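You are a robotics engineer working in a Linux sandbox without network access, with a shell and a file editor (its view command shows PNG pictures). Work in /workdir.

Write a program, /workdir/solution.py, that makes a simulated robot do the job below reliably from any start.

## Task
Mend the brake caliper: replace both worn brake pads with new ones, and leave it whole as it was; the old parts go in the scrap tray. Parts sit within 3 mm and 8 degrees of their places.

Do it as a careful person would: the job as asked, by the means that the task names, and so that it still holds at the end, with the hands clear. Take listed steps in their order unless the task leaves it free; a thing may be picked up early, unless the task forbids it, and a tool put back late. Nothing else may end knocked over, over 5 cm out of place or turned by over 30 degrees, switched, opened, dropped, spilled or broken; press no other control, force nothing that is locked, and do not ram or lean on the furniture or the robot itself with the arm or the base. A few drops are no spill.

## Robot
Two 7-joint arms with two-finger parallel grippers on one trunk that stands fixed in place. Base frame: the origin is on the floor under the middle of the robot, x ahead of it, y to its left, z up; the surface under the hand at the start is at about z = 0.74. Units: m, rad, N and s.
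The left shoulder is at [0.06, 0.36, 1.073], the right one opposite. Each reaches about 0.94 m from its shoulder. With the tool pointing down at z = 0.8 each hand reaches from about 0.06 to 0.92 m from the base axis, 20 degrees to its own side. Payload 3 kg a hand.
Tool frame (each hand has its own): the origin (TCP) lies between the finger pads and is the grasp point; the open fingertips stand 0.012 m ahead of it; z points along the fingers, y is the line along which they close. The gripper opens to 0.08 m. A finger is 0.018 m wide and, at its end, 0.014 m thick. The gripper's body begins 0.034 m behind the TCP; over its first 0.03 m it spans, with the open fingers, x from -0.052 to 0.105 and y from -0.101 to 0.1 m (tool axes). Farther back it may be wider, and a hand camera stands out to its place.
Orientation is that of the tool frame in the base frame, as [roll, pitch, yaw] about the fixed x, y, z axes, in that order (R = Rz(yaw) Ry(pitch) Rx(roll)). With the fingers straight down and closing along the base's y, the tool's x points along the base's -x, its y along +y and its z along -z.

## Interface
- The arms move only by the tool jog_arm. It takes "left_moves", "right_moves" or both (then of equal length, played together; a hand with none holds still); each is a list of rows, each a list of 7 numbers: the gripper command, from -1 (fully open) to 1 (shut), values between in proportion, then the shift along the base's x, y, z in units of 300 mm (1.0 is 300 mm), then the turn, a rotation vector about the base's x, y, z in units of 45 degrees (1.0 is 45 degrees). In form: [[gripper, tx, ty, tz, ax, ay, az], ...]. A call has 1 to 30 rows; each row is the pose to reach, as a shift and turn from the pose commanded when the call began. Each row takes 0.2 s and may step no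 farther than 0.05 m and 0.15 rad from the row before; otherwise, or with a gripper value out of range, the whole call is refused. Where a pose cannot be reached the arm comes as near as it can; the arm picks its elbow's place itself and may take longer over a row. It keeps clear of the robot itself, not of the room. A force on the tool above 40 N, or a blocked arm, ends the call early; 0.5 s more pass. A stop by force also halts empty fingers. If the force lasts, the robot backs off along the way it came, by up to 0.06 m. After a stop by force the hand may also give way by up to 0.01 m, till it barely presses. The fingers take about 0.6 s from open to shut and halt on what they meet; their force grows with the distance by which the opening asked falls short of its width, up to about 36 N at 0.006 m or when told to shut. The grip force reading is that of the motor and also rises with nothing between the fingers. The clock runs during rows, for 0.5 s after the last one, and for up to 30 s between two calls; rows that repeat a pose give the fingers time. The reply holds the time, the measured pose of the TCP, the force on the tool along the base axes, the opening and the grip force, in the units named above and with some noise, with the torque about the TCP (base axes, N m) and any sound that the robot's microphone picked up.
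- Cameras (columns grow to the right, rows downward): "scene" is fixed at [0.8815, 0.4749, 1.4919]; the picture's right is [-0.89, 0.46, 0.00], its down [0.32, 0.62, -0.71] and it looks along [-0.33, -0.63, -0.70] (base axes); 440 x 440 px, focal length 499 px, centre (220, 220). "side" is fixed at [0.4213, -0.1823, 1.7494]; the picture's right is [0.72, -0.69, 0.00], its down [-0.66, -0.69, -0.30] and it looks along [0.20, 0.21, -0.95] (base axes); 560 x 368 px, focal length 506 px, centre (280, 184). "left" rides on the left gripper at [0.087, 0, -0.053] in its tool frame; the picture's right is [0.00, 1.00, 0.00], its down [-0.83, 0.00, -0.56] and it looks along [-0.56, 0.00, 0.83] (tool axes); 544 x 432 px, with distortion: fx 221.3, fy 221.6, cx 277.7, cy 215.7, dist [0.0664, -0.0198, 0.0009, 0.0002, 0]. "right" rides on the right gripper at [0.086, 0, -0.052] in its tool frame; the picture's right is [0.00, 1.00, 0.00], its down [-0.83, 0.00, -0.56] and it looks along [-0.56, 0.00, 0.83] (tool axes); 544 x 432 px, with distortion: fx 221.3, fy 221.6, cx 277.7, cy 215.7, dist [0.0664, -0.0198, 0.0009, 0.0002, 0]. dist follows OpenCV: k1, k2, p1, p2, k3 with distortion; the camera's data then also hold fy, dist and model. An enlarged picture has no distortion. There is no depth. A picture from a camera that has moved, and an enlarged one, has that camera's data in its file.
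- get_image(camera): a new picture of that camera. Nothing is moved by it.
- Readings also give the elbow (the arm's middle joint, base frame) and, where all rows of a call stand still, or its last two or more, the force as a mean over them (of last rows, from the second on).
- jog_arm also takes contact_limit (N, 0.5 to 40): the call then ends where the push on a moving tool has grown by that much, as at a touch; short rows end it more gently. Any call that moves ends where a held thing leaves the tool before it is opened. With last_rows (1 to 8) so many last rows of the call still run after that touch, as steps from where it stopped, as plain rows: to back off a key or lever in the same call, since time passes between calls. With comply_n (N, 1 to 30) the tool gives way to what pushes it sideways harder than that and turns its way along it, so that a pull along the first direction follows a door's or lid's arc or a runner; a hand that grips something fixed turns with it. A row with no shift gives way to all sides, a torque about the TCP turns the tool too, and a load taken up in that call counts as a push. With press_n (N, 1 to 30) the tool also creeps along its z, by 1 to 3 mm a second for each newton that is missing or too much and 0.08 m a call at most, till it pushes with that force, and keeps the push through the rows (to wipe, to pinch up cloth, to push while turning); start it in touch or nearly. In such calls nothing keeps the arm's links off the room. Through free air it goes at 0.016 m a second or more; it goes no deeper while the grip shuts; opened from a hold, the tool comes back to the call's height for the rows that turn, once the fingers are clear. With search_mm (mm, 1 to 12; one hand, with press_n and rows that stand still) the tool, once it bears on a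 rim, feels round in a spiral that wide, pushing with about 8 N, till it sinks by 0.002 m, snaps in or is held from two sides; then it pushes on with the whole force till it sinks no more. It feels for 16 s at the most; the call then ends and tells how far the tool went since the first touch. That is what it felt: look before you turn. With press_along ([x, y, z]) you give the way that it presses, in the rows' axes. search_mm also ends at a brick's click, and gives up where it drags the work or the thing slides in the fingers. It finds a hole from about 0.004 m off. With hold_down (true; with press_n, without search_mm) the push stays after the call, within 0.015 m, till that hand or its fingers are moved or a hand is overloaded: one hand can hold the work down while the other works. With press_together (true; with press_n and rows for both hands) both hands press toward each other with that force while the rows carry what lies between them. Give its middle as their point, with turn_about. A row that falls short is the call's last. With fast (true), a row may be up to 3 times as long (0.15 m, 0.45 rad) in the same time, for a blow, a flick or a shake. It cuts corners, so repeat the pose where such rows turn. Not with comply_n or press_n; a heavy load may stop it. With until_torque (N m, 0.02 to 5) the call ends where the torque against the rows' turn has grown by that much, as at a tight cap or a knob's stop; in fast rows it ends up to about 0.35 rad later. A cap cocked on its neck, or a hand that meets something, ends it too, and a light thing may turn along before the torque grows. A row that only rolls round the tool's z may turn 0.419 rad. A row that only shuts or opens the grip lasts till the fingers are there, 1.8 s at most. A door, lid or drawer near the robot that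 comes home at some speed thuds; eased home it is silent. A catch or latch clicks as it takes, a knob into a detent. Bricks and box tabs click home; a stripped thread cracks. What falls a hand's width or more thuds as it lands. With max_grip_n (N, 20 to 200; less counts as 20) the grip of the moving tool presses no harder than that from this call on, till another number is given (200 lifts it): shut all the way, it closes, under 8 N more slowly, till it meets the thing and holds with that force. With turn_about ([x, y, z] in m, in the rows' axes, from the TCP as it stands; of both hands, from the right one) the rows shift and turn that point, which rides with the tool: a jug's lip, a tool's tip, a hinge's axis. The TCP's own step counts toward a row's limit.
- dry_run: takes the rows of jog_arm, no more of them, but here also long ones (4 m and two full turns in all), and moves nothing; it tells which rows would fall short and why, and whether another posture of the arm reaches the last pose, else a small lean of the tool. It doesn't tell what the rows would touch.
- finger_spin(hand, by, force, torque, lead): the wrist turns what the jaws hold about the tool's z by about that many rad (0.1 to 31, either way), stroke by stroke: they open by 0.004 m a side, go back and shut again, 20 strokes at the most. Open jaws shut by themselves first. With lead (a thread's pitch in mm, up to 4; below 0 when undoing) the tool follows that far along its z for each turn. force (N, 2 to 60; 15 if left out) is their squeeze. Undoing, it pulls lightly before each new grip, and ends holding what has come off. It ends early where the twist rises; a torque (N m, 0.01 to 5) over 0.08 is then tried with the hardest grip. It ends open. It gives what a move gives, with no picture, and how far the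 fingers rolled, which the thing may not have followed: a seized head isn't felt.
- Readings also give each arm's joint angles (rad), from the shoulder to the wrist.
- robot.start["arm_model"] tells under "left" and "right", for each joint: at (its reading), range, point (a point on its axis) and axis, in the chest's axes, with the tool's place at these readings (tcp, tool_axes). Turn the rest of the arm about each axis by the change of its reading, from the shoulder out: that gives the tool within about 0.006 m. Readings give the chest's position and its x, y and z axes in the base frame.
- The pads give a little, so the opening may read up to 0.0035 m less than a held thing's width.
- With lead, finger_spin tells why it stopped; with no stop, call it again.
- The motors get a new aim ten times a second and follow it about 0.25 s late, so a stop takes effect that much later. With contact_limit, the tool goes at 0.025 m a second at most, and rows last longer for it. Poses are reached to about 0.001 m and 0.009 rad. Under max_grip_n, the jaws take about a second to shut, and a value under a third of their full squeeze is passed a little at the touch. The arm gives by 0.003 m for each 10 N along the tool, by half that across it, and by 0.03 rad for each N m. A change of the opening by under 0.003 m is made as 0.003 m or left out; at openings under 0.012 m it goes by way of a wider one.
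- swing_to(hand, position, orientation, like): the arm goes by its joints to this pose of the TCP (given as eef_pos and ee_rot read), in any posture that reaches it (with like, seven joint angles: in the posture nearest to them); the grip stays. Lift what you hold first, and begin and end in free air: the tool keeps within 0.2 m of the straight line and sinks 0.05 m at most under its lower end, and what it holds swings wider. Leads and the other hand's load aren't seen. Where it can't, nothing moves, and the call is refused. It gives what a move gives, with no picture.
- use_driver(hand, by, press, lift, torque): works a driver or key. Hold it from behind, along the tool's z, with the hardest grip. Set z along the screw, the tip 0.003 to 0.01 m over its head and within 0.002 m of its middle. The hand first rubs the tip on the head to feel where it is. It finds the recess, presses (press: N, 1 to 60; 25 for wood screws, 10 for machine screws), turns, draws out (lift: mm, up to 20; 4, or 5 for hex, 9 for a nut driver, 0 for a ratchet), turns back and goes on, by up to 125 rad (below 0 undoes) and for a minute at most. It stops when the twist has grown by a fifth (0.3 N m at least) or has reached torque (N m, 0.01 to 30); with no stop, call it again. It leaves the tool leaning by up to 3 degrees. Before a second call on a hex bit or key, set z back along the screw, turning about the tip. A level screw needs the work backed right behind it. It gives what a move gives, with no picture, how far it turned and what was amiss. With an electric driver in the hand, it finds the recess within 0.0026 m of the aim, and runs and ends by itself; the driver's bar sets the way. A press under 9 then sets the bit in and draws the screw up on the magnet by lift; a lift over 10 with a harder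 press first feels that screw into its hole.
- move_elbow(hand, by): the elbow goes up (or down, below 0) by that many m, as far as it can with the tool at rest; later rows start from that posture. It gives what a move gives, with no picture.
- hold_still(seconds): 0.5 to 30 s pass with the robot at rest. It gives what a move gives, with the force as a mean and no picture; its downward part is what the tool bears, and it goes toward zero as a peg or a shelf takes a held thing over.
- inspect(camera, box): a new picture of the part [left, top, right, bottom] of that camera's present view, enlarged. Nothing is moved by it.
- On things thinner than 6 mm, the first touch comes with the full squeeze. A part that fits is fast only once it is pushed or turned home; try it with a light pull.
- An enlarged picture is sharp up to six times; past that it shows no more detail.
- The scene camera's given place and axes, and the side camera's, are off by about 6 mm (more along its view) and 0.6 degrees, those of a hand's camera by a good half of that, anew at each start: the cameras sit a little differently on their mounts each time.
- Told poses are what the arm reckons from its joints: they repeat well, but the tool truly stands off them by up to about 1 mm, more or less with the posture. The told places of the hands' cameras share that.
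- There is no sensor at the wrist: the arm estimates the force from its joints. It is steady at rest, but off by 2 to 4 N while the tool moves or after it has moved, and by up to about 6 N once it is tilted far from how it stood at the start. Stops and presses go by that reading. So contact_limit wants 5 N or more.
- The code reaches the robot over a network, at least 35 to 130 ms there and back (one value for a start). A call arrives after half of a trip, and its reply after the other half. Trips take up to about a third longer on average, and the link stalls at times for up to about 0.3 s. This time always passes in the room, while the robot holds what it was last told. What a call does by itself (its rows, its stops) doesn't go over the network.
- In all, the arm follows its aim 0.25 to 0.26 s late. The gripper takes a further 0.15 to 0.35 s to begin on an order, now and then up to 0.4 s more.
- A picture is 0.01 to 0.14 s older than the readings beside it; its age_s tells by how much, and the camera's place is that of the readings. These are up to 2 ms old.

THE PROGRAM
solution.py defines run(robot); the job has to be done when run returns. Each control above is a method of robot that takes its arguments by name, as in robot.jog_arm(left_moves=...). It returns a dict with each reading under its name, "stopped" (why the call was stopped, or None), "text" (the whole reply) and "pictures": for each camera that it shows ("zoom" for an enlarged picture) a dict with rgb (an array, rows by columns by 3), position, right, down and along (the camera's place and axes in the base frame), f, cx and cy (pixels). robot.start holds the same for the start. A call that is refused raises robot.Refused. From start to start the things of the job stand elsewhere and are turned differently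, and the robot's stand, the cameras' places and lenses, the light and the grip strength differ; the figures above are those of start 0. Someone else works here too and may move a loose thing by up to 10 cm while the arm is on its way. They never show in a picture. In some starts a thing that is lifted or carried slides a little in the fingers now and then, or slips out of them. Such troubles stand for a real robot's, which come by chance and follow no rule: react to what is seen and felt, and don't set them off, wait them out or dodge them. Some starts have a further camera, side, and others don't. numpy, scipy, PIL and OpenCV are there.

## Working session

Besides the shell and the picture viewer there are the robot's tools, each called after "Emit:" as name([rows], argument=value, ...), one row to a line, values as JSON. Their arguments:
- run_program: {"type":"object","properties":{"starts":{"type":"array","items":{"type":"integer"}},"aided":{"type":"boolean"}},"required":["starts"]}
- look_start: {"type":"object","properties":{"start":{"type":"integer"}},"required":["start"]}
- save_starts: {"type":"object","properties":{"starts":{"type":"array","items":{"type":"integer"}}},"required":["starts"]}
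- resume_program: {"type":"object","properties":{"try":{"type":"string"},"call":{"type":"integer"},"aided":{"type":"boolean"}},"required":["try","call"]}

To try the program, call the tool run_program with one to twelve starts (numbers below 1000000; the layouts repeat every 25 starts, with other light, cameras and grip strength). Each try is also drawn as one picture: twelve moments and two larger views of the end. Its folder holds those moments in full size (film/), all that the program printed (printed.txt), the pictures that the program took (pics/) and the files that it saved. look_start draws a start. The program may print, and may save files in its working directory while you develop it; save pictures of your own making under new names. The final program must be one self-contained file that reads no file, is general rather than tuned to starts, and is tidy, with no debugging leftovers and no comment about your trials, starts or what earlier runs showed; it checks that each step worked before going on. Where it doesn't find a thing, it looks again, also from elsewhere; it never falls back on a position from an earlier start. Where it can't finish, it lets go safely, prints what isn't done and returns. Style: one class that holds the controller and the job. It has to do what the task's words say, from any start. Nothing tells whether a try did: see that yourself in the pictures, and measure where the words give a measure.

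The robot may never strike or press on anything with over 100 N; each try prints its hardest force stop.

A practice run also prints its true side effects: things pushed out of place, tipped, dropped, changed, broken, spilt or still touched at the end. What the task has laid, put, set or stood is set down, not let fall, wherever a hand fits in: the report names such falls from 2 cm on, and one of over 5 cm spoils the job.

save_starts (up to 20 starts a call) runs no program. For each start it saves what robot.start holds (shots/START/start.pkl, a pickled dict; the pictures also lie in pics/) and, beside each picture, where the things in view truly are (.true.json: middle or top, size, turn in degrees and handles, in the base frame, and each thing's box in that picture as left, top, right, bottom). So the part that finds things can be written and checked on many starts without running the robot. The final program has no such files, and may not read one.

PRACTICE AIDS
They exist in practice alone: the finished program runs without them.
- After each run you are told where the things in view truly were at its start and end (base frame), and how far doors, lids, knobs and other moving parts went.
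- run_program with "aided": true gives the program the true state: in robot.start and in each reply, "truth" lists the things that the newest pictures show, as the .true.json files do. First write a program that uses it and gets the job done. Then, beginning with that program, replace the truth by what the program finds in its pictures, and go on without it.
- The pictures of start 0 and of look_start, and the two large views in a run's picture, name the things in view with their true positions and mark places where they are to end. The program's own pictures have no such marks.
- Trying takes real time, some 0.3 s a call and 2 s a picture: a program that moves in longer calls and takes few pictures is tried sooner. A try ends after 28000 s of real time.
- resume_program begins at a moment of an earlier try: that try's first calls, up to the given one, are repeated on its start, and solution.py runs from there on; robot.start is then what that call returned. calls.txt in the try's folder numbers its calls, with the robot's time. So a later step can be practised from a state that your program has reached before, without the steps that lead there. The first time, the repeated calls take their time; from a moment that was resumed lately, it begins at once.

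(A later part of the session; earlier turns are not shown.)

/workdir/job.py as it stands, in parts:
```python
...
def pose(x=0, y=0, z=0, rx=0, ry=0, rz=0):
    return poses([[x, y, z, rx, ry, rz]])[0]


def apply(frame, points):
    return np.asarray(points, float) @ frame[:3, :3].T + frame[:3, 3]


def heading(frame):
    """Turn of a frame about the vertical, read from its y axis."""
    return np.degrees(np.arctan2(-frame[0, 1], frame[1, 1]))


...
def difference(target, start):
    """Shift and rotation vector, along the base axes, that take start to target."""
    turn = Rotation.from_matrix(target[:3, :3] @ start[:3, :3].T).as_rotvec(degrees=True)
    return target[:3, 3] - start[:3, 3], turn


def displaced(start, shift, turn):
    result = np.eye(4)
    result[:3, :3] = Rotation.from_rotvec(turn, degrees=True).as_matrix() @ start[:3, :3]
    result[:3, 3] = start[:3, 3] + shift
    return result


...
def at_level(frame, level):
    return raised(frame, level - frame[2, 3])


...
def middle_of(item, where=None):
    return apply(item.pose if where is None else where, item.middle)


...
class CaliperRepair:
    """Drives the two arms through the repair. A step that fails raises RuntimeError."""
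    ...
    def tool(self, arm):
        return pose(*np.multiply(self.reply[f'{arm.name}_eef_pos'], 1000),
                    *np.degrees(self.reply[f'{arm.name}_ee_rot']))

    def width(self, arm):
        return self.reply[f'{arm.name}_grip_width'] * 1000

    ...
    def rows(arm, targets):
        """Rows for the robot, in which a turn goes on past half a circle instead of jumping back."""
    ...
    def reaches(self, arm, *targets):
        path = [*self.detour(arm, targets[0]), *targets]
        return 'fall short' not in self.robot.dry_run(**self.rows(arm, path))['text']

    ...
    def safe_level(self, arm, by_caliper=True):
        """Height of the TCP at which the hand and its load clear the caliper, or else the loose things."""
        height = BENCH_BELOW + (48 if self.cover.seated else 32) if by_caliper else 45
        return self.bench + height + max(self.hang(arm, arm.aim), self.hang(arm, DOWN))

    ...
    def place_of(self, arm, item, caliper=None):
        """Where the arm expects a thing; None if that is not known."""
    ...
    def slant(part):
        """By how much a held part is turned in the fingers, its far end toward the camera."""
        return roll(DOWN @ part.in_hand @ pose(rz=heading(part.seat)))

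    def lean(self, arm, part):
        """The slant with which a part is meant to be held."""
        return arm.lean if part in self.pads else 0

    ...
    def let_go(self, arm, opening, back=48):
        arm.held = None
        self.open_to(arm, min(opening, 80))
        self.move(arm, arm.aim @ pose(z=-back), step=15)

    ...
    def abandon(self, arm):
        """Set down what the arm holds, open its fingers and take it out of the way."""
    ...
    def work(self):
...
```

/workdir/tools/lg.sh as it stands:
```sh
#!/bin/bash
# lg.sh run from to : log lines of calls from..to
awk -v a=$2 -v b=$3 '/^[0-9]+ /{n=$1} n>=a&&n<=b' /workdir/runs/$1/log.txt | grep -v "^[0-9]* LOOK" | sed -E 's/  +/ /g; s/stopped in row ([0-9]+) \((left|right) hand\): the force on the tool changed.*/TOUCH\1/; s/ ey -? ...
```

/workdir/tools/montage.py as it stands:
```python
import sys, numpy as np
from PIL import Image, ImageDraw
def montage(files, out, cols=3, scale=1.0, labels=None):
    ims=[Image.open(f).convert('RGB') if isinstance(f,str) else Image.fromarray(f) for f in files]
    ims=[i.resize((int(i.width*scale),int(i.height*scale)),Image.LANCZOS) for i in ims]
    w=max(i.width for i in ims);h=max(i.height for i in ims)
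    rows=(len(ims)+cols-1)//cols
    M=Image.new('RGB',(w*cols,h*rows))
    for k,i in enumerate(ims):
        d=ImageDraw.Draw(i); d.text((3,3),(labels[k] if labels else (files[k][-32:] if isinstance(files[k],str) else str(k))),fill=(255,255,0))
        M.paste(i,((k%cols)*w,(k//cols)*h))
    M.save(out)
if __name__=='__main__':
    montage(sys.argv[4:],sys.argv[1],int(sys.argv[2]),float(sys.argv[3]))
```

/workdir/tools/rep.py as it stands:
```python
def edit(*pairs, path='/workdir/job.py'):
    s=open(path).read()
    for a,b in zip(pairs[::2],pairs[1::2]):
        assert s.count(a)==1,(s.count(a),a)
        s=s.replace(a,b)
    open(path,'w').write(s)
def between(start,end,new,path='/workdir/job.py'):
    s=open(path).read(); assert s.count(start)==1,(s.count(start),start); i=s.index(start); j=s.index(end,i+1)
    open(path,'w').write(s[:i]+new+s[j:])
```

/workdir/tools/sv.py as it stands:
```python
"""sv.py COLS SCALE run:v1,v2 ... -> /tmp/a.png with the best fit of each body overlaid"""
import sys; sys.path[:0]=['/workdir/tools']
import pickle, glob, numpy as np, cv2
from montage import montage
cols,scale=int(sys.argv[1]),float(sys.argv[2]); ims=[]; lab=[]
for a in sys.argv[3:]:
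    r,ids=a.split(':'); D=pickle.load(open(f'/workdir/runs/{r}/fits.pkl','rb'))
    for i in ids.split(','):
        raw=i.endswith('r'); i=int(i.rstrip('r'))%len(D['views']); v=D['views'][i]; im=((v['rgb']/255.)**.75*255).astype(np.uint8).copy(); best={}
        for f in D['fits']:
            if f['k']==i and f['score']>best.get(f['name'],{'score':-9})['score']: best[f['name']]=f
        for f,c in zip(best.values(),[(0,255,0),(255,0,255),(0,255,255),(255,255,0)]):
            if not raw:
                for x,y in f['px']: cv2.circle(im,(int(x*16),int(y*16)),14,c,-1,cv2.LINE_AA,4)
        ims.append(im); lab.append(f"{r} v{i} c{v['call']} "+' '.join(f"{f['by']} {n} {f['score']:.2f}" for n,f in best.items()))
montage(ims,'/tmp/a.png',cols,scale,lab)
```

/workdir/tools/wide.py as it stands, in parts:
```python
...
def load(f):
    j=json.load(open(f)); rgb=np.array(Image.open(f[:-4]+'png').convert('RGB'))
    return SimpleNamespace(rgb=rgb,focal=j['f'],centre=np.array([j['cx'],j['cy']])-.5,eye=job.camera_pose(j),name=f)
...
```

```bash
cd /workdir; cat > /tmp/p2.py <<'EOF'
import sys; sys.path[:0]=['/workdir/tools']
from rep import edit, between
edit('''            return [at_level(end, max(self.safe_level(arm), target[2, 3])) for end in ends]''',
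'''            return [at_level(end, max(self.safe_level(arm), target[2, 3], end[2, 3])) for end in ends]''',
"self.let_go(arm, max(part.opening, self.width(arm)), 30)", "self.let_go(arm, max(part.opening, arm.opening, self.width(arm) + 5 * (arm.opening == 0)), 30)",
"abs(self.slant(part) - self.lean(arm, part)) > 18", "abs(self.slant(part)) > (45 if part in self.pads else 18)",
'''    def lean(self, arm, part):
        """The slant with which a part is meant to be held."""
        return arm.lean if part in self.pads else 0

''', '',
"@ pose(ry=-self.lean(arm, part))\n", "\n",
"yield 'proper', facing, part.depth, part.width, min(part.opening + spare, 80)", "yield ('proper', facing @ pose(ry=-arm.lean * (part in self.pads)), part.depth, part.width,\n                       min(part.opening + spare, 80))",
"rz=heading(part.seat)) \n", "rz=heading(part.seat))\n")
EOF
python3 /tmp/p2.py; awk 'length>120' job.py
cat > dev/drops.py <<'EOF'
"""dev: emulate a slip-out during each chosen carry; go on even if the job gives a part up
mode 'path': anywhere on the way; 'edge': on the leg to or from the caliper; 'far': on the leg at rack or tray"""
import numpy as np, time
from numpy.linalg import inv, norm
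L=[650,450,600,600,600,600,550,600,450,650]
def make(only, stop=10, attempts=8, modes=('path',), quiet=False):
  def tweak(J, spy):
    rng=np.random.default_rng(time.time_ns()%2**32); J.ATTEMPTS=attempts
    class T(J.CaliperRepair):
        k=-1; mode=None; tell=None
        def carry(s, arm, part, deliver):
            s.k+=1; s.mode=rng.choice(modes) if s.k in only else None; s.note=''; s.errs=[]; s.kinds=''
            if s.mode=='far' and not 3<=s.k<=6: s.mode='edge'
            s.rest=rng.uniform(40,L[s.k])
            if s.k>=stop or getattr(part,'gone',0): return
            J.print=lambda *a:(spy.say('PRINT',*a),s.errs.append(str(a[0]).split(': ',1)[1].replace(part.name,'').replace('the ','')[:26]))
            n=spy.n
            try: super().carry(arm,part,deliver); res='ok'
            except RuntimeError:
                res='FAIL'; part.gone=1; part.seated=False; part.pose=None
                try: s.abandon(arm)
                except Exception as e: res+=str(e)[:30]
            e=[x for i,x in enumerate(s.errs) if x not in s.errs[:i] and 'emul' not in x]
            if (s.note or e) and not (quiet and res=='ok' and not e and s.kinds=='rr'): print(res,s.k,part.name.split()[-2:][part.name.endswith('pad')-1],f'[{n}-{spy.n}]',s.note,s.kinds,*(['|','; '.join(e)] if e else []))
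        def grasp(s,arm,part):
            super().grasp(arm,part); s.kinds+={'proper':'r','pinch':'P','shoulders':'S'}[arm.grip]
        def move(s, arm, target, step=40, hold=0, **o):
            if s.mode is None or not arm.held or arm.opening>0: return super().move(arm,target,step,hold,**o)
            sh,tu=J.difference(target,arm.aim); d=norm(sh); a=J.apply(inv(arm.caliper),arm.aim[:3,3]); f=None
            if s.mode=='path':
                if s.rest>d: s.rest-=d
                else: f=s.rest/d
            elif abs(sh[0])>.9*d>20 and step>10 and (abs(a[1])<30)==(s.mode=='edge'):
                f=rng.uniform(0,.55) if sh[0]<0 else rng.uniform(0.1,.75); step=rng.uniform(8,25)
            if f is None: return super().move(arm,target,step,hold,**o)
            n=max(1,int(np.ceil(max(d/step,norm(tu)/7.5)))); s.mode=None; a0=arm.aim; part=arm.held
            if super().move(arm,J.displaced(a0,sh*f,tu*f),step,0,**o): return True
            g=f if 'contact_limit' in o else min(1,f+3/n)
            at=J.apply(inv(arm.caliper),J.middle_of(part,s.place_of(arm,part)))
            arm.held=None; arm.opening=min(80,arm.held_width+10)
            super().move(arm,J.displaced(a0,sh*g,tu*g),step,2); arm.opening=0; super().move(arm,arm.aim); arm.held=part
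            spy.say('SLIP',part.name); s.tell=(part,at,arm.caliper); s.note='at %d %d %d'%tuple(at)
            raise RuntimeError('left the tool (emulated)')
        def look(s,arm,*a):
            v=super().look(arm,*a)
            if s.tell:
                part,at,C=s.tell; name=part.name if part not in s.pads else part.name.split()[1]+' brake pad'
                c=[(J.apply(inv(C),np.array(t['centre'])*1000),t) for t in spy.truth if t['name']==name and 'centre' in t]
                known=[J.apply(inv(C),J.middle_of(p)) for p in s.pads if p is not part and p.pose is not None]+([np.array([-27,269,-34])] if s.k==5 else [])
                c=[x for x in c if all(norm(x[0]-q)>9 for q in known)]
                if c:
                    p,t=min(c,key=lambda x:norm(x[0]-at)); s.note+=' > %d %d %d'%tuple(p)+f' y{t["yaw"]+90:.0f} t{t["tilt"]}'; s.tell=None
            return v
    T(spy).work()
  return tweak
EOF
cat > tools/harness.sh <<'EOF'
#!/bin/bash
# harness.sh module 'expr' : make solution.py a dev harness
cat > /workdir/solution.py <<EOT
import sys; sys.path[:0]=['/workdir/dev']
import importlib, wrap, $1; importlib.reload(wrap); importlib.reload($1)
def run(robot): wrap.run(robot, $1.$2)
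EOT
EOF
chmod +x tools/harness.sh; tools/harness.sh drops "make([5,6], modes=('path',))"; cat solution.py
```

```text
import sys; sys.path[:0]=['/workdir/dev']
import importlib, wrap, drops; importlib.reload(wrap); importlib.reload(drops)
def run(robot): wrap.run(robot, drops.make([5,6], modes=('path',)))
```

Emit:
run_program(starts=[26,31,32], aided=true)

```text
start 26: the program ran to its end; ended at 975 s after 581 calls; force stops 1, the hardest at 46 N; side effects: none; picture: runs/030_start26/film.png
truly, at the start (base frame, m): new brake pad middle [0.729, 0.259, 0.776], turned -90.0 degrees; new brake pad middle [0.729, 0.191, 0.776], turned -90.0 degrees; dust cover middle [0.755, -0.01, 0.828], turned -90.0 degrees; scrap tray top [0.745, -0.275, 0.744], turned -90.0 degrees; scrap tray middle [0.745, -0.275, 0.754], turned -90.0 degrees
truly, at the end (base frame, m): new brake pad middle [0.589, 0.08, 0.744], turned -90.0 degrees; new brake pad middle [0.761, -0.01, 0.8], turned 90.0 degrees; dust cover middle [0.755, -0.01, 0.828], turned -90.0 degrees; worn brake pad middle [0.739, -0.311, 0.746], turned -90.0 degrees; worn brake pad middle [0.738, -0.241, 0.746], turned 90.0 degrees; scrap tray top [0.745, -0.275, 0.744], turned -90.0 degrees; blue plug middle [0.559, -0.6, 0.746], turned -180.0 degrees; black plug middle [0.627, -0.585, 0.746], turned -180.0 degrees; scrap tray middle [0.745, -0.275, 0.754], turned -90.0 degrees; yellow plug middle [0.697, -0.595, 0.746], turned -180.0 degrees
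FAIL 5 new [175-294] at -55 0 58 > -8 0 15 y180 t37 rr | hand falls short of its ai; stopped in row 1 (left han
FAIL 6 new [294-482] at -125 167 48 > -82 171 -61 y182 t81 SSS | fingers missed ; something lies under ;  is not where it was put; fingers met something abov

start 31: the program ran to its end; ended at 545 s after 415 calls; force stops 0; side effects: none; picture: runs/030_start31/film.png
truly, at the start (base frame, m): new brake pad middle [0.579, 0.259, 0.776], turned -90.0 degrees; new brake pad middle [0.579, 0.191, 0.776], turned -90.0 degrees; dust cover middle [0.605, -0.01, 0.828], turned -90.0 degrees; scrap tray top [0.595, -0.275, 0.744], turned -90.0 degrees; scrap tray middle [0.595, -0.275, 0.754], turned -90.0 degrees; leaflet middle [0.841, -0.075, 0.873], turned -84.0 degrees
truly, at the end (base frame, m): new brake pad middle [0.598, -0.009, 0.8], turned -90.0 degrees; new brake pad middle [0.612, -0.009, 0.8], turned 90.0 degrees; dust cover middle [0.605, -0.01, 0.828], turned -90.0 degrees; worn brake pad middle [0.591, -0.311, 0.746], turned -90.0 degrees; worn brake pad middle [0.59, -0.241, 0.746], turned 90.0 degrees; scrap tray top [0.595, -0.275, 0.744], turned -90.0 degrees; scrap tray middle [0.595, -0.275, 0.754], turned -90.0 degrees; black plug middle [0.477, -0.585, 0.746], turned -180.0 degrees; blue plug middle [0.409, -0.6, 0.746], turned -180.0 degrees; yellow plug middle [0.547, -0.595, 0.746], turned -180.0 degrees
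ok 5 new [175-237] at 9 0 -8 > 8 0 47 y180 t1 r
ok 6 new [237-323] at -125 269 10 > -98 249 -65 y-1 t90 rSr

start 32: the program ran to its end; ended at 721 s after 546 calls; force stops 0; side effects: none; picture: runs/030_start32/film.png
truly, at the start (base frame, m): new brake pad middle [0.629, 0.359, 0.776], turned -90.0 degrees; new brake pad middle [0.629, 0.291, 0.776], turned -90.0 degrees; dust cover middle [0.655, 0.09, 0.828], turned -90.0 degrees; scrap tray top [0.645, -0.175, 0.744], turned -90.0 degrees; scrap tray middle [0.645, -0.175, 0.754], turned -90.0 degrees; leaflet middle [0.916, 0.025, 0.873], turned -102.0 degrees
truly, at the end (base frame, m): new brake pad middle [0.485, 0.18, 0.753], turned 90.0 degrees; new brake pad middle [0.486, 0.18, 0.744], turned 89.0 degrees; dust cover middle [0.655, 0.09, 0.828], turned -90.0 degrees; worn brake pad middle [0.639, -0.21, 0.746], turned -90.0 degrees; worn brake pad middle [0.64, -0.14, 0.746], turned 90.0 degrees; scrap tray top [0.645, -0.175, 0.744], turned -90.0 degrees; black plug middle [0.527, -0.485, 0.746], turned -180.0 degrees; blue plug middle [0.459, -0.5, 0.746], turned -180.0 degrees; scrap tray middle [0.645, -0.175, 0.754], turned -90.0 degrees; yellow plug middle [0.597, -0.495, 0.746], turned -180.0 degrees
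FAIL 5 new [190-346] at -93 0 58 > -98 -48 -65 y253 t90 rPS | fingers met something abov; something lies under 
FAIL 6 new [346-453] at -127 270 10 > -94 270 -65 y0 t90 rS | stopped in row 11 (left ha; stopped in row 4 (left han; stopped in row 3 (left han
```

```bash
cd /workdir; tools/lg.sh 030_start32 372 412 175 | sed 's/attempt\///; s/ F \[[^]]*\]//' | head -70
```

```text
372 find/travel l t 485.9 [487.9 359.8 930.1 0.2 0. -0. ] w 30.0 g 0 
 T new brake pad (0.56, 0.36, 0.744) -90.0 90
 fit v40 scan NEW_PAD 0.51 [ 570.1 359.9 746.8 0. -89.1 -180. ] d [5.8 0.3 4.5 0. 0.9 0. ]
 fit v40 scan NEW_PAD 0.75 [ 568.8 359.9 748.7 -180. 90. -179.8] d [-3.5 -0.4 1. -0. 0. 0.2]
 fit v40 scan NEW_PAD 0.37 [569.1 362.3 748.2 -0. 87.8 -14.7] d [-4.9 3. 0. -0. -2.2 15.3]
376 find/examine/travel l t 503.3 [535.4 359.1 854. 0. 0. -90. ] w 58.0 g 0 
377 find/examine/travel l t 506.5 [ 582.6 359.6 854.1 0. -22.3 -179.8] w 58.0 g 0 
378 find/examine/travel l t 507.9 [ 583.2 359.3 799.4 -0.1 -22.3 -179.6] w 58.0 g 0 
 T new brake pad (0.514, 0.385, 0.744) -90.0 90
 fit v41 best_within NEW_PAD 0.14 [555.8 375.7 751.5 -1.3 80.5 11.4] d [-12.4 13.3 0.8 -0.2 -9.5 12.6]
 fit v41 best_within NEW_PAD 0.13 [574.9 379.2 750.2 0. 81.3 45.3] d [ 2.1 -3.4 -0.3 -0. -8.7 3.1]
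 fit v41 best_within NEW_PAD 0.12 [574.7 351.6 750.3 1.3 82.3 -47.1] d [-5.4 12.1 -0.1 0.2 -7.7 -6.6]
 fit v41 best_within NEW_PAD 0.23 [561. 374.6 761. 44.5 84.5 47.4] d [-7.7 14.3 11.4 3.9 -3.9 2.5]
 fit v41 best_within NEW_PAD 0.32 [583.3 381.8 746.2 -34.1 56.8 1.6] d [ 11.3 -6.2 -8. -20.2 -27. -1.6]
 fit v41 best_within NEW_PAD 0.34 [584.2 335.1 746.7 34. 56.8 -1.4] d [ 13.8 4.4 -7.5 20.1 -27. 1.6]
381 find/travel l t 520.0 [ 582.9 359. 930.3 -0.1 -22.2 -179.6] w 58.0 g 0 
382 find/travel l t 523.3 [501.5 404.2 856.5 0.2 0. -89.6] w 58.0 g 0 
383 find/travel l t 526.3 [420.5 449.9 930.3 0.1 -0.4 0.3] w 58.0 g 0 
 T new brake pad (0.512, 0.386, 0.744) -90.0 90
 fit v42 scan NEW_PAD 0.53 [ 522.9 385.4 745.2 0. -89. -179.3] d [ 4.2 -0.5 2.9 0. 1. 0.7]
 fit v42 scan NEW_PAD 0.79 [521.3 385.9 747.3 0. 89.8 0.7] d [-1.7 -0.5 -0.5 0. -0.2 0.7]
387 find/examine/travel l t 543.9 [478.2 417.6 854.7 0. -0.2 -89.6] w 58.0 g 0 
388 find/examine/travel l t 547.0 [ 535.8 385.6 854.7 0.1 -21.9 -179.2] w 58.0 g 0 
389 find/examine/travel l t 548.4 [ 535.3 385.8 800.1 0.1 -22. -178.9] w 58.0 g 0 
 fit v43 best_within NEW_PAD 0.73 [522.2 384.6 747.2 65.6 89.7 66. ] d [ 0.9 -1.3 -0.1 0.2 0.1 -0.3]
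 fit v43 best_within NEW_PAD 0.14 [518.5 393.7 748.3 -6.8 87.3 29.7] d [-12.2 -4.1 0.5 -0.2 -2.6 -6.3]
 fit v43 best_within NEW_PAD 0.16 [521. 373.8 747.1 146.8 89.3 125.9] d [-7. -0.6 -0.1 0.2 0.7 20.3]
392 grasp/travel l t 550.7 [ 533.4 383.9 792.6 0. -21.9 -179.4] w 58.0 g 0 
393 grasp/approach l t 551.5 [ 528.4 384.2 779.6 0. -21.9 -179.4] w 58.0 g 0 
394 grasp/approach l t 552.3 [ 526.6 383.8 776.1 -0.5 -21.7 -179.3] w 58.0 g 0 
395 grasp/approach l t 553.1 [ 524.5 384.7 771.6 -0.4 -21.7 -179.2] w 58.0 g 0 
396 grasp l t 554.7 [ 518. 385.1 754.9 -0.2 -22.4 -179.3] w 58.0 g 0 
397 grasp l t 556.5 [ 518. 384.9 755.2 -0.2 -22.4 -179.7] w 43.3 g 36 
398 grasp l t 557.5 [ 518. 384.9 755.2 -0.2 -22.4 -179.7] w 43.3 g 36 
399 withdraw/shift l t 559.9 [ 517.9 384.3 815.1 -0.2 -22.4 -179.7] w 43.3 g 36 
400 dry_run left hand would fall short: row 1 (row 1: joint 5 at its end (1 is at the shoulder); short by 0.015 m and 0.209 rad; no clear posture reaches the last
401 dry_run left hand would fall short: row 1 (row 1: joint 5 at its end (1 is at the shoulder); short by 0.022 m and 0.314 rad; no clear posture reaches the last
402 dry_run left hand would fall short: row 1 (row 1: joint 2, 5 at its end (1 is at the shoulder); short by 0.007 m and 0.105 rad; no clear posture reaches the l
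404 set_aside/travel l t 561.4 [ 518.2 384.4 868.3 -0.2 -22.4 -179.7] w 43.3 g 36 
405 set_aside/travel l t 567.7 [606.9 361.3 866.9 -0.7 45.4 179.6] w 43.3 g 36 the left forearm leant on something, up to 51 N | hardest press of base
PRINT near new pad: stopped in row 11 (left hand): the arm was blocked; the commanded pose is now the measured one
406 recover/withdraw/shift l t 568.7 [611.2 361.5 876.3 -0.7 45.4 179.5] w 43.3 g 36 hardest press of base, trunk or arm so far: 51 N
407 dry_run left hand would fall short: row 1 (row 1: joint 5 at its end (1 is at the shoulder); short by 0.042 m and 0.157 rad; no clear posture reaches the last
408 dry_run left hand would fall short: row 1 (row 1: joint 5 at its end (1 is at the shoulder); short by 0.052 m and 0.244 rad; no clear posture reaches the last
409 dry_run left hand would fall short: row 1 (row 1: joint 5 at its end (1 is at the shoulder); short by 0.028 m and 0.07 rad; no clear posture reaches the last 
411 set_aside/travel l t 570.3 [613.7 360.7 849.6 -0.7 48.7 179.6] w 43.3 g 36 the left forearm leant on something, up to 26 N | hardest press of ba
PRINT near new pad: stopped in row 4 (left hand): the arm was blocked; the commanded pose is now the measured one
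412 recover/withdraw/shift l t 571.7 [622.1 360.2 876.2 -0.5 48.6 179.7] w 43.3 g 35 the left forearm leant on something, up to 21 N | hardest press of base, 
```

```bash
cd /workdir; grep -E "^(377|399|404|405|411|412) " runs/030_start32/log.txt | cut -c1-200; grep -E "^400 " runs/030_start32/log.txt; grep "set_aside/" runs/030_start31/log.txt | tail -8 | cut -c1-150;  grep "set_aside/" runs/030_start26/log.txt | tail -12 | cut -c1-150; ls runs/030_start32/film; python3 - <<'EOF'
import pickle
s=pickle.load(open('/workdir/shots/0/start.pkl','rb'))
for j in s['arm_model']['left']['joints'] if 'joints' in s['arm_model']['left'] else s['arm_model']['left']: print(j)
EOF
```

```text
377 attempt/find/examine/travel l t 506.5 [ 582.6  359.6  854.1    0.   -22.3 -179.8] F [-0.3 -0.3 -0.5] w 58.0 g 0 ey 0.37 
399 attempt/withdraw/shift l t 559.9 [ 517.9  384.3  815.1   -0.2  -22.4 -179.7] F [-0.2 -0.5 -1.8] w 43.3 g 36 ey 0.38 
404 attempt/set_aside/travel l t 561.4 [ 518.2  384.4  868.3   -0.2  -22.4 -179.7] F [ 0.5 -0.2 -1.2] w 43.3 g 36 ey 0.37 
405 attempt/set_aside/travel l t 567.7 [606.9 361.3 866.9  -0.7  45.4 179.6] F [-1.3  0.2  0.9] w 43.3 g 36 ey 0.59 the left forearm leant on something, up to 51 N | hardest press of base, trunk or ar
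411 attempt/set_aside/travel l t 570.3 [613.7 360.7 849.6  -0.7  48.7 179.6] F [-0.7 -0.6 -0.1] w 43.3 g 36 ey 0.60 the left forearm leant on something, up to 26 N | hardest press of base, trunk or ar
412 recover/withdraw/shift l t 571.7 [622.1 360.2 876.2  -0.5  48.6 179.7] F [-1.8  0.6  0.4] w 43.3 g 35 ey 0.59 the left forearm leant on something, up to 21 N | hardest press of base, trunk or arm 
400 dry_run left hand would fall short: row 1 (row 1: joint 5 at its end (1 is at the shoulder); short by 0.015 m and 0.209 rad; no clear posture reaches the last
283 attempt/set_aside/travel l t 376.9 [568.8 259.5 866.5  -0.7  65.2 179.7] F [ 1.2 -0.8 -2.3] w 43.2 g 37 ey 0.34 
284 attempt/set_aside/travel l t 378.2 [569.2 258.8 812.5  -0.9  65.2 179.5] F [ 1.1 -0.7 -0.5] w 43.2 g 38 ey 0.33 
285 LOOK set_aside/measure_grip/look
287 attempt/set_aside/lower l t 379.8 [568.3 259.3 806.8  -0.3  65.7 180. ] F [-0.1  1.2 -1.2] w 43.2 g 37 ey 0.33 
288 attempt/set_aside/lower l t 383.3 [ 568.5  259.6  782.1   -0.3   65.6 -179.9] F [-0.3 -2.4  0. ] w 43.2 g 37 ey 0.33 stopped in row 14 (left hand)
289 attempt/set_aside/let_go/open_to l t 385.1 [ 568.5  259.6  782.1   -0.3   65.6 -179.9] F [-0.6 -2.6  0. ] w 59.2 g 0 ey 0.33 
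290 attempt/set_aside/let_go l t 386.6 [ 524.7  259.3  801.8   -0.3   65.6 -179.9] F [-0.6 -2.3 -2.7] w 59.2 g 0 ey 0.33 
291 LOOK set_aside/confirm/locate/look
456 attempt/set_aside/travel l t 818.5 [704.1 193.7 866.   -0.2   5.3 179.7] F [ 0.5 -1.4 -2.3] w 43.2 g 34 ey 0.40 
457 attempt/set_aside/travel l t 820.9 [723.2 191.7 867.1  -0.3  65.5 179.6] F [-1.1 -0.6 -1.5] w 43.2 g 34 ey 0.35 
458 attempt/set_aside/travel l t 822.2 [722.6 191.8 812.1  -0.3  65.4 179.5] F [ 0.8 -4.  -0.6] w 43.2 g 34 ey 0.35 
459 LOOK set_aside/measure_grip/look
461 attempt/set_aside/lower l t 823.9 [723.7 190.8 810.6  -0.1  67.3 179.3] F [-2.6 -2.9 -2.2] w 43.2 g 34 ey 0.35 
462 attempt/set_aside/lower l t 826.4 [723.7 192.1 795.8  -0.5  67.4 178.9] F [-1.1 -3.8  0.4] w 43.2 g 34 ey 0.35 stopped in row 10 (left hand): the 
463 attempt/set_aside/lower l t 827.7 [723.6 192.  795.6  -1.4  67.5 178.2] F [-1.2 -4.   0.6] w 43.2 g 34 ey 0.35 stopped in row 4 (left hand): the f
466 attempt/set_aside/travel l t 831.2 [723.8 191.9 816.9   0.2  67.5 179.6] F [ 0.1 -2.7 -2.4] w 43.2 g 34 ey 0.35 
467 LOOK set_aside/measure_grip/look
469 attempt/set_aside/lower l t 832.4 [723.3 191.5 810.2   0.1  67.5 179.6] F [ 0.3 -1.3 -1.7] w 43.2 g 34 ey 0.35 
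470 attempt/set_aside/lower l t 834.8 [723.4 191.2 795.6   0.2  67.4 179.6] F [-0.1 -3.3  0.4] w 43.2 g 34 ey 0.35 stopped in row 10 (left hand): the 
471 attempt/set_aside/lower l t 836.1 [ 723.8  191.   795.3    0.8   67.4 -179.9] F [-1.4 -1.3  0.7] w 43.2 g 34 ey 0.35 stopped in row 4 (left hand):
00_0s.png
01_35s.png
02_60s.png
03_94s.png
04_119s.png
05_168s.png
06_210s.png
07_303s.png
08_381s.png
09_541s.png
10_633s.png
11_721s.png
at
range
point
axis
slides
tcp
tool_axes
```

```bash
cd /workdir; tools/lg.sh 030_start26 294 482 150 | grep -E "fit v|PRINT| T new|grasp [lr]" | sed 's/attempt\///; s/ F \[[^]]*\]//' | awk '!/best_within NEW_PAD 0\.[0-3]/' | head -60
```

```text
 T new brake pad (0.606, 0.077, 0.744) 89.0 90
 fit v44 scan NEW_PAD 0.36 [ 616.7 76.2 743. 0. -85.6 -166.9] d [ 12.9 -10.3 -0.1 0. 4.4 -16.9]
 fit v44 scan NEW_PAD 0.44 [616.1 78.3 747.7 0. 88.9 14.3] d [-14.4 9.3 -0.2 0. -1.1 -15.7]
 fit v45 best_within NEW_PAD 0.55 [620.8 80. 744.8 19. 88.4 19.2] d [ 5.4 3.4 -3. 0.5 -0.3 -14.1]
310 grasp l t 451.2 [ 616.4 80. 755.5 -0.6 -20.4 -179.4] w 57.7 g 0 
311 grasp l t 452.8 [ 616.5 79. 756.5 -0.6 -20.3 -179.8] w 18.9 g 34 
312 grasp l t 453.7 [ 616.5 79.1 756.5 -0.6 -20.3 -179.8] w 18.9 g 34 
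PRINT near new pad: the fingers missed the near new pad
 T new brake pad (0.599, 0.08, 0.744) 88.0 90
 fit v46 best_within NEW_PAD 0.65 [610.6 80.7 742.3 87.7 89.9 85.5] d [-10.2 1.3 -2.2 -0.4 1.5 -2.4]
323 grasp l t 464.3 [606.5 81.1 755.4 -0. -28.1 177.5] w 58.0 g 0 
324 grasp l t 465.9 [606.6 81.2 755.3 0.1 -28.1 177.9] w 43.0 g 34 
325 grasp l t 466.9 [606.6 81.2 755.3 0.1 -28.1 177.9] w 43.0 g 34 
PRINT near new pad: left the tool (emulated)
 T new brake pad (0.672, 0.161, 0.749) 92.0 81
 fit v51 scan NEW_PAD 0.67 [ 681.3 161.9 748. 0. -80.8 -177.2] d [10.7 7.5 4. 0. 9.2 2.8]
 fit v51 scan NEW_PAD 0.75 [680. 162.5 749.3 -0. 81.8 2. ] d [-6.6 -9.1 -0. -0. -8.2 2. ]
 fit v51 scan NEW_PAD 0.39 [681.2 160.5 749.2 -0. 84. 14.3] d [-11.2 -9.2 0.3 -0. -6. -15.7]
 fit v51 scan NEW_PAD 0.35 [681.7 164.4 748.8 0. 85.5 -13.5] d [-2.1 -5.8 0.2 0. -4.5 16.5]
 fit v52 best_within NEW_PAD 0.63 [683.9 162.6 748.3 -0.4 80.7 2. ] d [ 3.9 -0.2 -1.3 -0.1 -1.1 0.5]
357 grasp l t 560.3 [ 679. 161.9 754.8 0.1 -12.5 -177.6] w 58.0 g 0 
358 grasp l t 561.9 [ 679. 161.9 754.6 0.2 -12.6 -177.6] w 43.2 g 34 
359 grasp l t 562.9 [ 679. 161.9 754.7 0.1 -12.6 -177.6] w 43.2 g 34 
 T new brake pad (0.725, 0.191, 0.802) 91.0 0
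 fit v53 measure_grip NEW_PAD 0.43 [728.6 192. 811.1 0.6 1.9 0.7] d [-5.9 0.4 1.9 1. 0.4 0.3]
 fit v53 measure_grip NEW_PAD 0.50 [729.4 191.7 807.9 -1. 2.2 1.3] d [-8.5 0.9 3.9 1. 0.2 -1.4]
PRINT near new pad: something lies under the near new pad
 T new brake pad (0.725, 0.193, 0.811) 89.0 2
 fit v54 measure_grip NEW_PAD 0.49 [729.4 193.5 817.8 0.1 2.8 0.1] d [ 0.5 0.1 -0.1 0.4 -0.3 0.2]
 fit v54 measure_grip NEW_PAD 0.50 [734.4 193.1 822.6 -0.3 -15.3 0.2] d [ 4.1 0.3 2.2 0.7 17.8 0.3]
PRINT near new pad: something lies under the near new pad
 T new brake pad (0.724, 0.193, 0.811) 89.0 1
 fit v55 measure_grip NEW_PAD 0.52 [728.9 193.8 817.9 0.2 2.4 -0.1] d [ 0.7 -0. -0.3 0.1 -0.2 0.5]
 fit v55 measure_grip NEW_PAD 0.57 [733.8 193.5 822. -0.4 -15.7 0.2] d [ 3.5 0.2 2.4 0.5 17.8 0.4]
 T new brake pad (0.698, 0.193, 0.757) 90.0 63
 fit v56 best_within RACKED_PAD 0.27 [716.5 181.1 785.4 0. 0.2 0.3] d [-11.4 -10.9 -0.1 0.1 -2.2 0.3]
 fit v56 best_within RACKED_PAD 0.25 [723.3 198.9 788.3 -42.1 2.4 16.8] d [ -3.4 -12.8 -0. 0. -0. 16.7]
 fit v56 best_within RACKED_PAD 0.22 [719.4 183. 788.3 41.7 -1.8 -5.8] d [-8.1 10.6 -0.1 -0.1 -4.2 -5.8]
 fit v56 best_within RACKED_PAD 0.38 [717. 183.3 785.9 22.1 -4.8 6.8] d [-10.5 -4.1 1.4 22.3 -7. 5.8]
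 fit v56 best_within RACKED_PAD 0.17 [732.4 204.5 786.5 -35.3 -12.5 0.1] d [ 6.1 -6.7 -2.5 6.3 -15.1 -0.2]
 fit v56 best_within RACKED_PAD 0.37 [732.7 189.4 784.5 34.9 -12.2 -0.1] d [ 6.1 16.5 -4.5 -6.5 -14.9 0.1]
PRINT near new pad: the near new pad is not where it was put
 fit v57 best_within RACKED_PAD 0.06 [712.9 180.5 785. -0.1 -4.1 14.8] d [-14.1 -11.3 -0.4 -0. -6.6 14.7]
 fit v57 best_within RACKED_PAD 0.06 [714.8 203.7 788. -41.8 -1.9 12.1] d [-11.7 -7.7 -0.3 0.1 -4.3 12. ]
 fit v57 best_within RACKED_PAD 0.10 [714.6 173.2 788. 41.6 -5.7 2.7] d [-13.1 0.7 -0.4 0. -8.2 2.7]
 fit v57 best_within RACKED_PAD 0.27 [710. 180. 780.2 1.6 -24.1 2.8] d [-13. -11.4 -4.2 1.8 -26.5 2.7]
 fit v57 best_within RACKED_PAD 0.24 [715.2 196. 781.8 -34.4 -25. 21.5] d [ -7.1 -12.5 -6.6 6.7 -27.7 21.4]
 fit v57 best_within RACKED_PAD 0.23 [714.8 186.2 781.4 37. -25.3 -19.9] d [ -7.5 11.3 -6.7 -3.8 -27.9 -20. ]
 fit v59 scan NEW_PAD 0.41 [715. 193.2 743.3 0. -87.6 179.8] d [ 8.7 9.1 0.7 0. 2.4 -0.2]
 fit v59 scan NEW_PAD 0.64 [712.1 192.6 751.7 -0. 84. -0.7] d [-8.9 -9.3 2.7 -0. -6. -0.7]
 fit v60 best_within NEW_PAD 0.41 [711.7 184.5 756.9 -7. 56.7 8. ] d [ 2. -11.1 -0.1 -4.3 -27. 16.6]
 fit v60 best_within NEW_PAD 0.43 [719.3 202.5 758.6 -36.7 53.7 1.3] d [ -2.2 -10.7 1.9 -18.8 -24.2 1. ]
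 fit v60 best_within NEW_PAD 0.44 [715.9 184.5 756.3 29.1 53.8 -2.8] d [ -5.5 8.6 -0.9 14.7 -26.9 6.9]
 fit v67 scan RACKED_PAD 0.36 [684.4 218.5 785.2 0. -7.8 -94.5] d [-11.7 -13.8 -1. 0. -7.8 -4.5]
 fit v67 scan NEW_PAD 0.49 [713.6 188.9 743.8 -0. -88.2 173.9] d [ 5.7 8.2 1.4 -0. 1.8 -6.1]
 fit v67 scan NEW_PAD 0.63 [712.3 190.3 748.6 -0. 89.4 -6. ] d [-5.4 -8. 0.8 -0. -0.6 -6. ]
 fit v67 scan NEW_PAD 0.43 [713.4 190.7 746.5 180. 87.8 167.8] d [-0.4 -7.4 -0.7 0. 2.2 17.8]
 fit v68 best_within NEW_PAD 0.47 [714.1 183. 757.1 13. 61.3 0.4] d [ 4. -5.5 3. 7. -27.3 -8.3]
 fit v68 best_within NEW_PAD 0.45 [710. 205.1 754.6 -26.5 60.4 0. ] d [ -7.4 1.6 0.8 -13.7 -25.8 -6.3]
 fit v68 best_within NEW_PAD 0.40 [708.2 180.2 753.6 44.5 60.1 0.3] d [-10.1 3.2 0.8 21.5 -20.4 -0.1]
```

```bash
cd /workdir; python3 tools/sv.py 3 0.62 030_start26:51r,52r,52,53r,53,59r,60r,45r,46 2>&1 | tail -3
```

```text
(no output)
```

View /tmp/a.png

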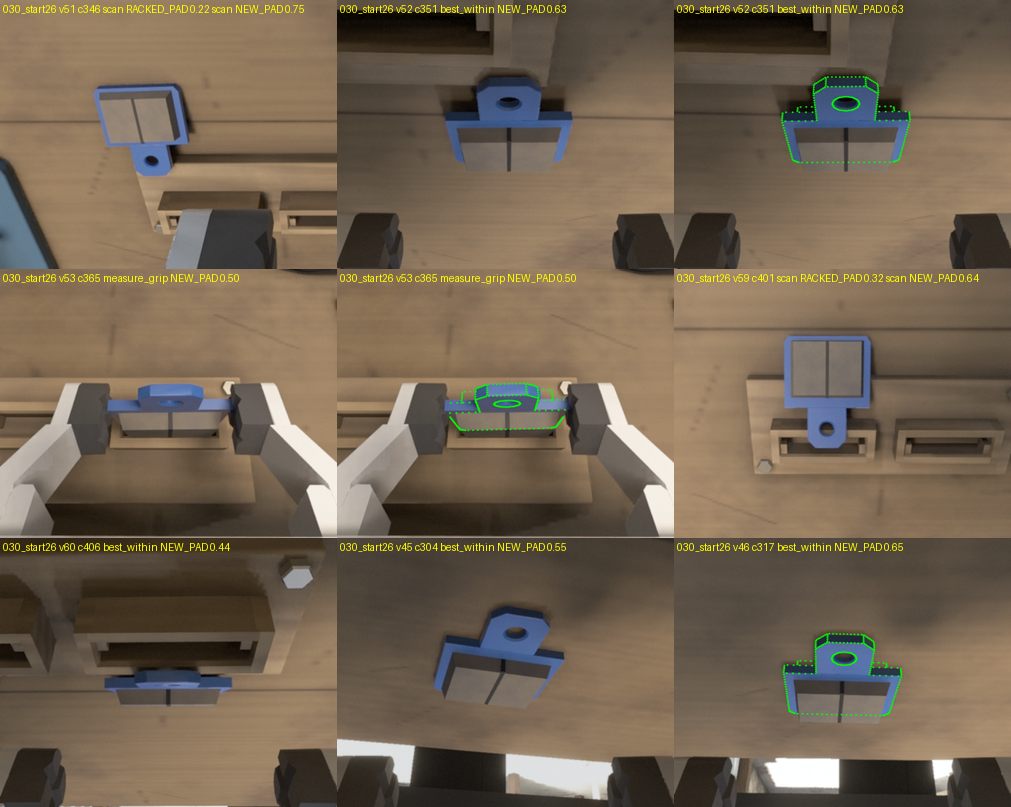

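```bash
cd /workdir; cat > dev/probe.py <<'EOF'
import numpy as np
def tweak(J, spy):
    s=J.CaliperRepair(spy); s.bench=900; arm=s.left; P=J.pose; D=J.DOWN
    r=spy.r.dry_run(**s.rows(arm,[P(600,360,950,ry=-40)@D])); print(r.keys(), r['text'][:400])
    def j(): return ' '.join('%d'%x for x in np.degrees(s.reply['left_joint angles']))+' e%.2f'%s.reply['left_elbow'][1]
    for x,y in ((450,330),(580,290),(700,290)):
        s.move(arm,P(x,y,880)@D); out=[j()]
        for a in (15,30,45,60):
            if not s.reaches(arm,P(x,y,880,ry=-a)@D) or s.reply['left_elbow'][1]>.45: break
            s.move(arm,P(x,y,880,ry=-a)@D); out.append(j())
        print(x,y,' | '.join(out)); s.move(arm,P(x,y,880)@D)
        s.reply=spy.move_elbow(hand='left',by=.1); arm.aim=s.tool(arm)
    for x in (578,628,678): print(x,[int(s.reaches(arm,P(x,200,900)@D,P(x+10,200,812,ry=a)@D)) for a in (40,50,60,70)])
EOF
tools/harness.sh probe tweak
```

```text
(no output)
```

Emit:
run_program(starts=[26])

```text
start 26: the program ran to its end; ended at 23 s after 41 calls; force stops 0; side effects: none; picture: runs/031_start26/film.png
truly, at the start (base frame, m): new brake pad middle [0.729, 0.259, 0.776], turned -90.0 degrees; new brake pad middle [0.729, 0.191, 0.776], turned -90.0 degrees; dust cover middle [0.755, -0.01, 0.828], turned -90.0 degrees; scrap tray top [0.745, -0.275, 0.744], turned -90.0 degrees; scrap tray middle [0.745, -0.275, 0.754], turned -90.0 degrees
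truly, at the end (base frame, m): new brake pad middle [0.729, 0.259, 0.776], turned -90.0 degrees; new brake pad middle [0.729, 0.191, 0.776], turned -90.0 degrees; dust cover middle [0.755, -0.01, 0.828], turned -90.0 degrees; scrap tray top [0.745, -0.275, 0.744], turned -90.0 degrees; leaflet middle [1.024, 0.036, 0.873], turned -76.0 degrees; scrap tray middle [0.745, -0.275, 0.754], turned -90.0 degrees
dict_keys(['stopped', 'text', 'every row is in reach', 'pictures']) every row is in reach
450 330 4 -4 0 158 0 26 4 e0.36 | 0 -5 2 166 -8 3 11 e0.36 | -58 3 69 172 19 -24 -10 e0.36
580 290 12 13 -4 132 2 33 6 e0.33 | 15 11 -7 142 -4 11 12 e0.33 | 34 15 -28 149 -12 -12 22 e0.30 | 38 22 -28 152 0 -32 15 e0.28
700 290 11 30 -5 105 3 45 4 e0.32 | 12 26 -6 117 2 21 5 e0.32 | 16 26 -10 126 0 -2 8 e0.31 | 21 31 -14 130 2 -24 9 e0.29
578 [1, 1, 1, 1]
628 [1, 1, 0, 0]
678 [1, 0, 0, 0]
```

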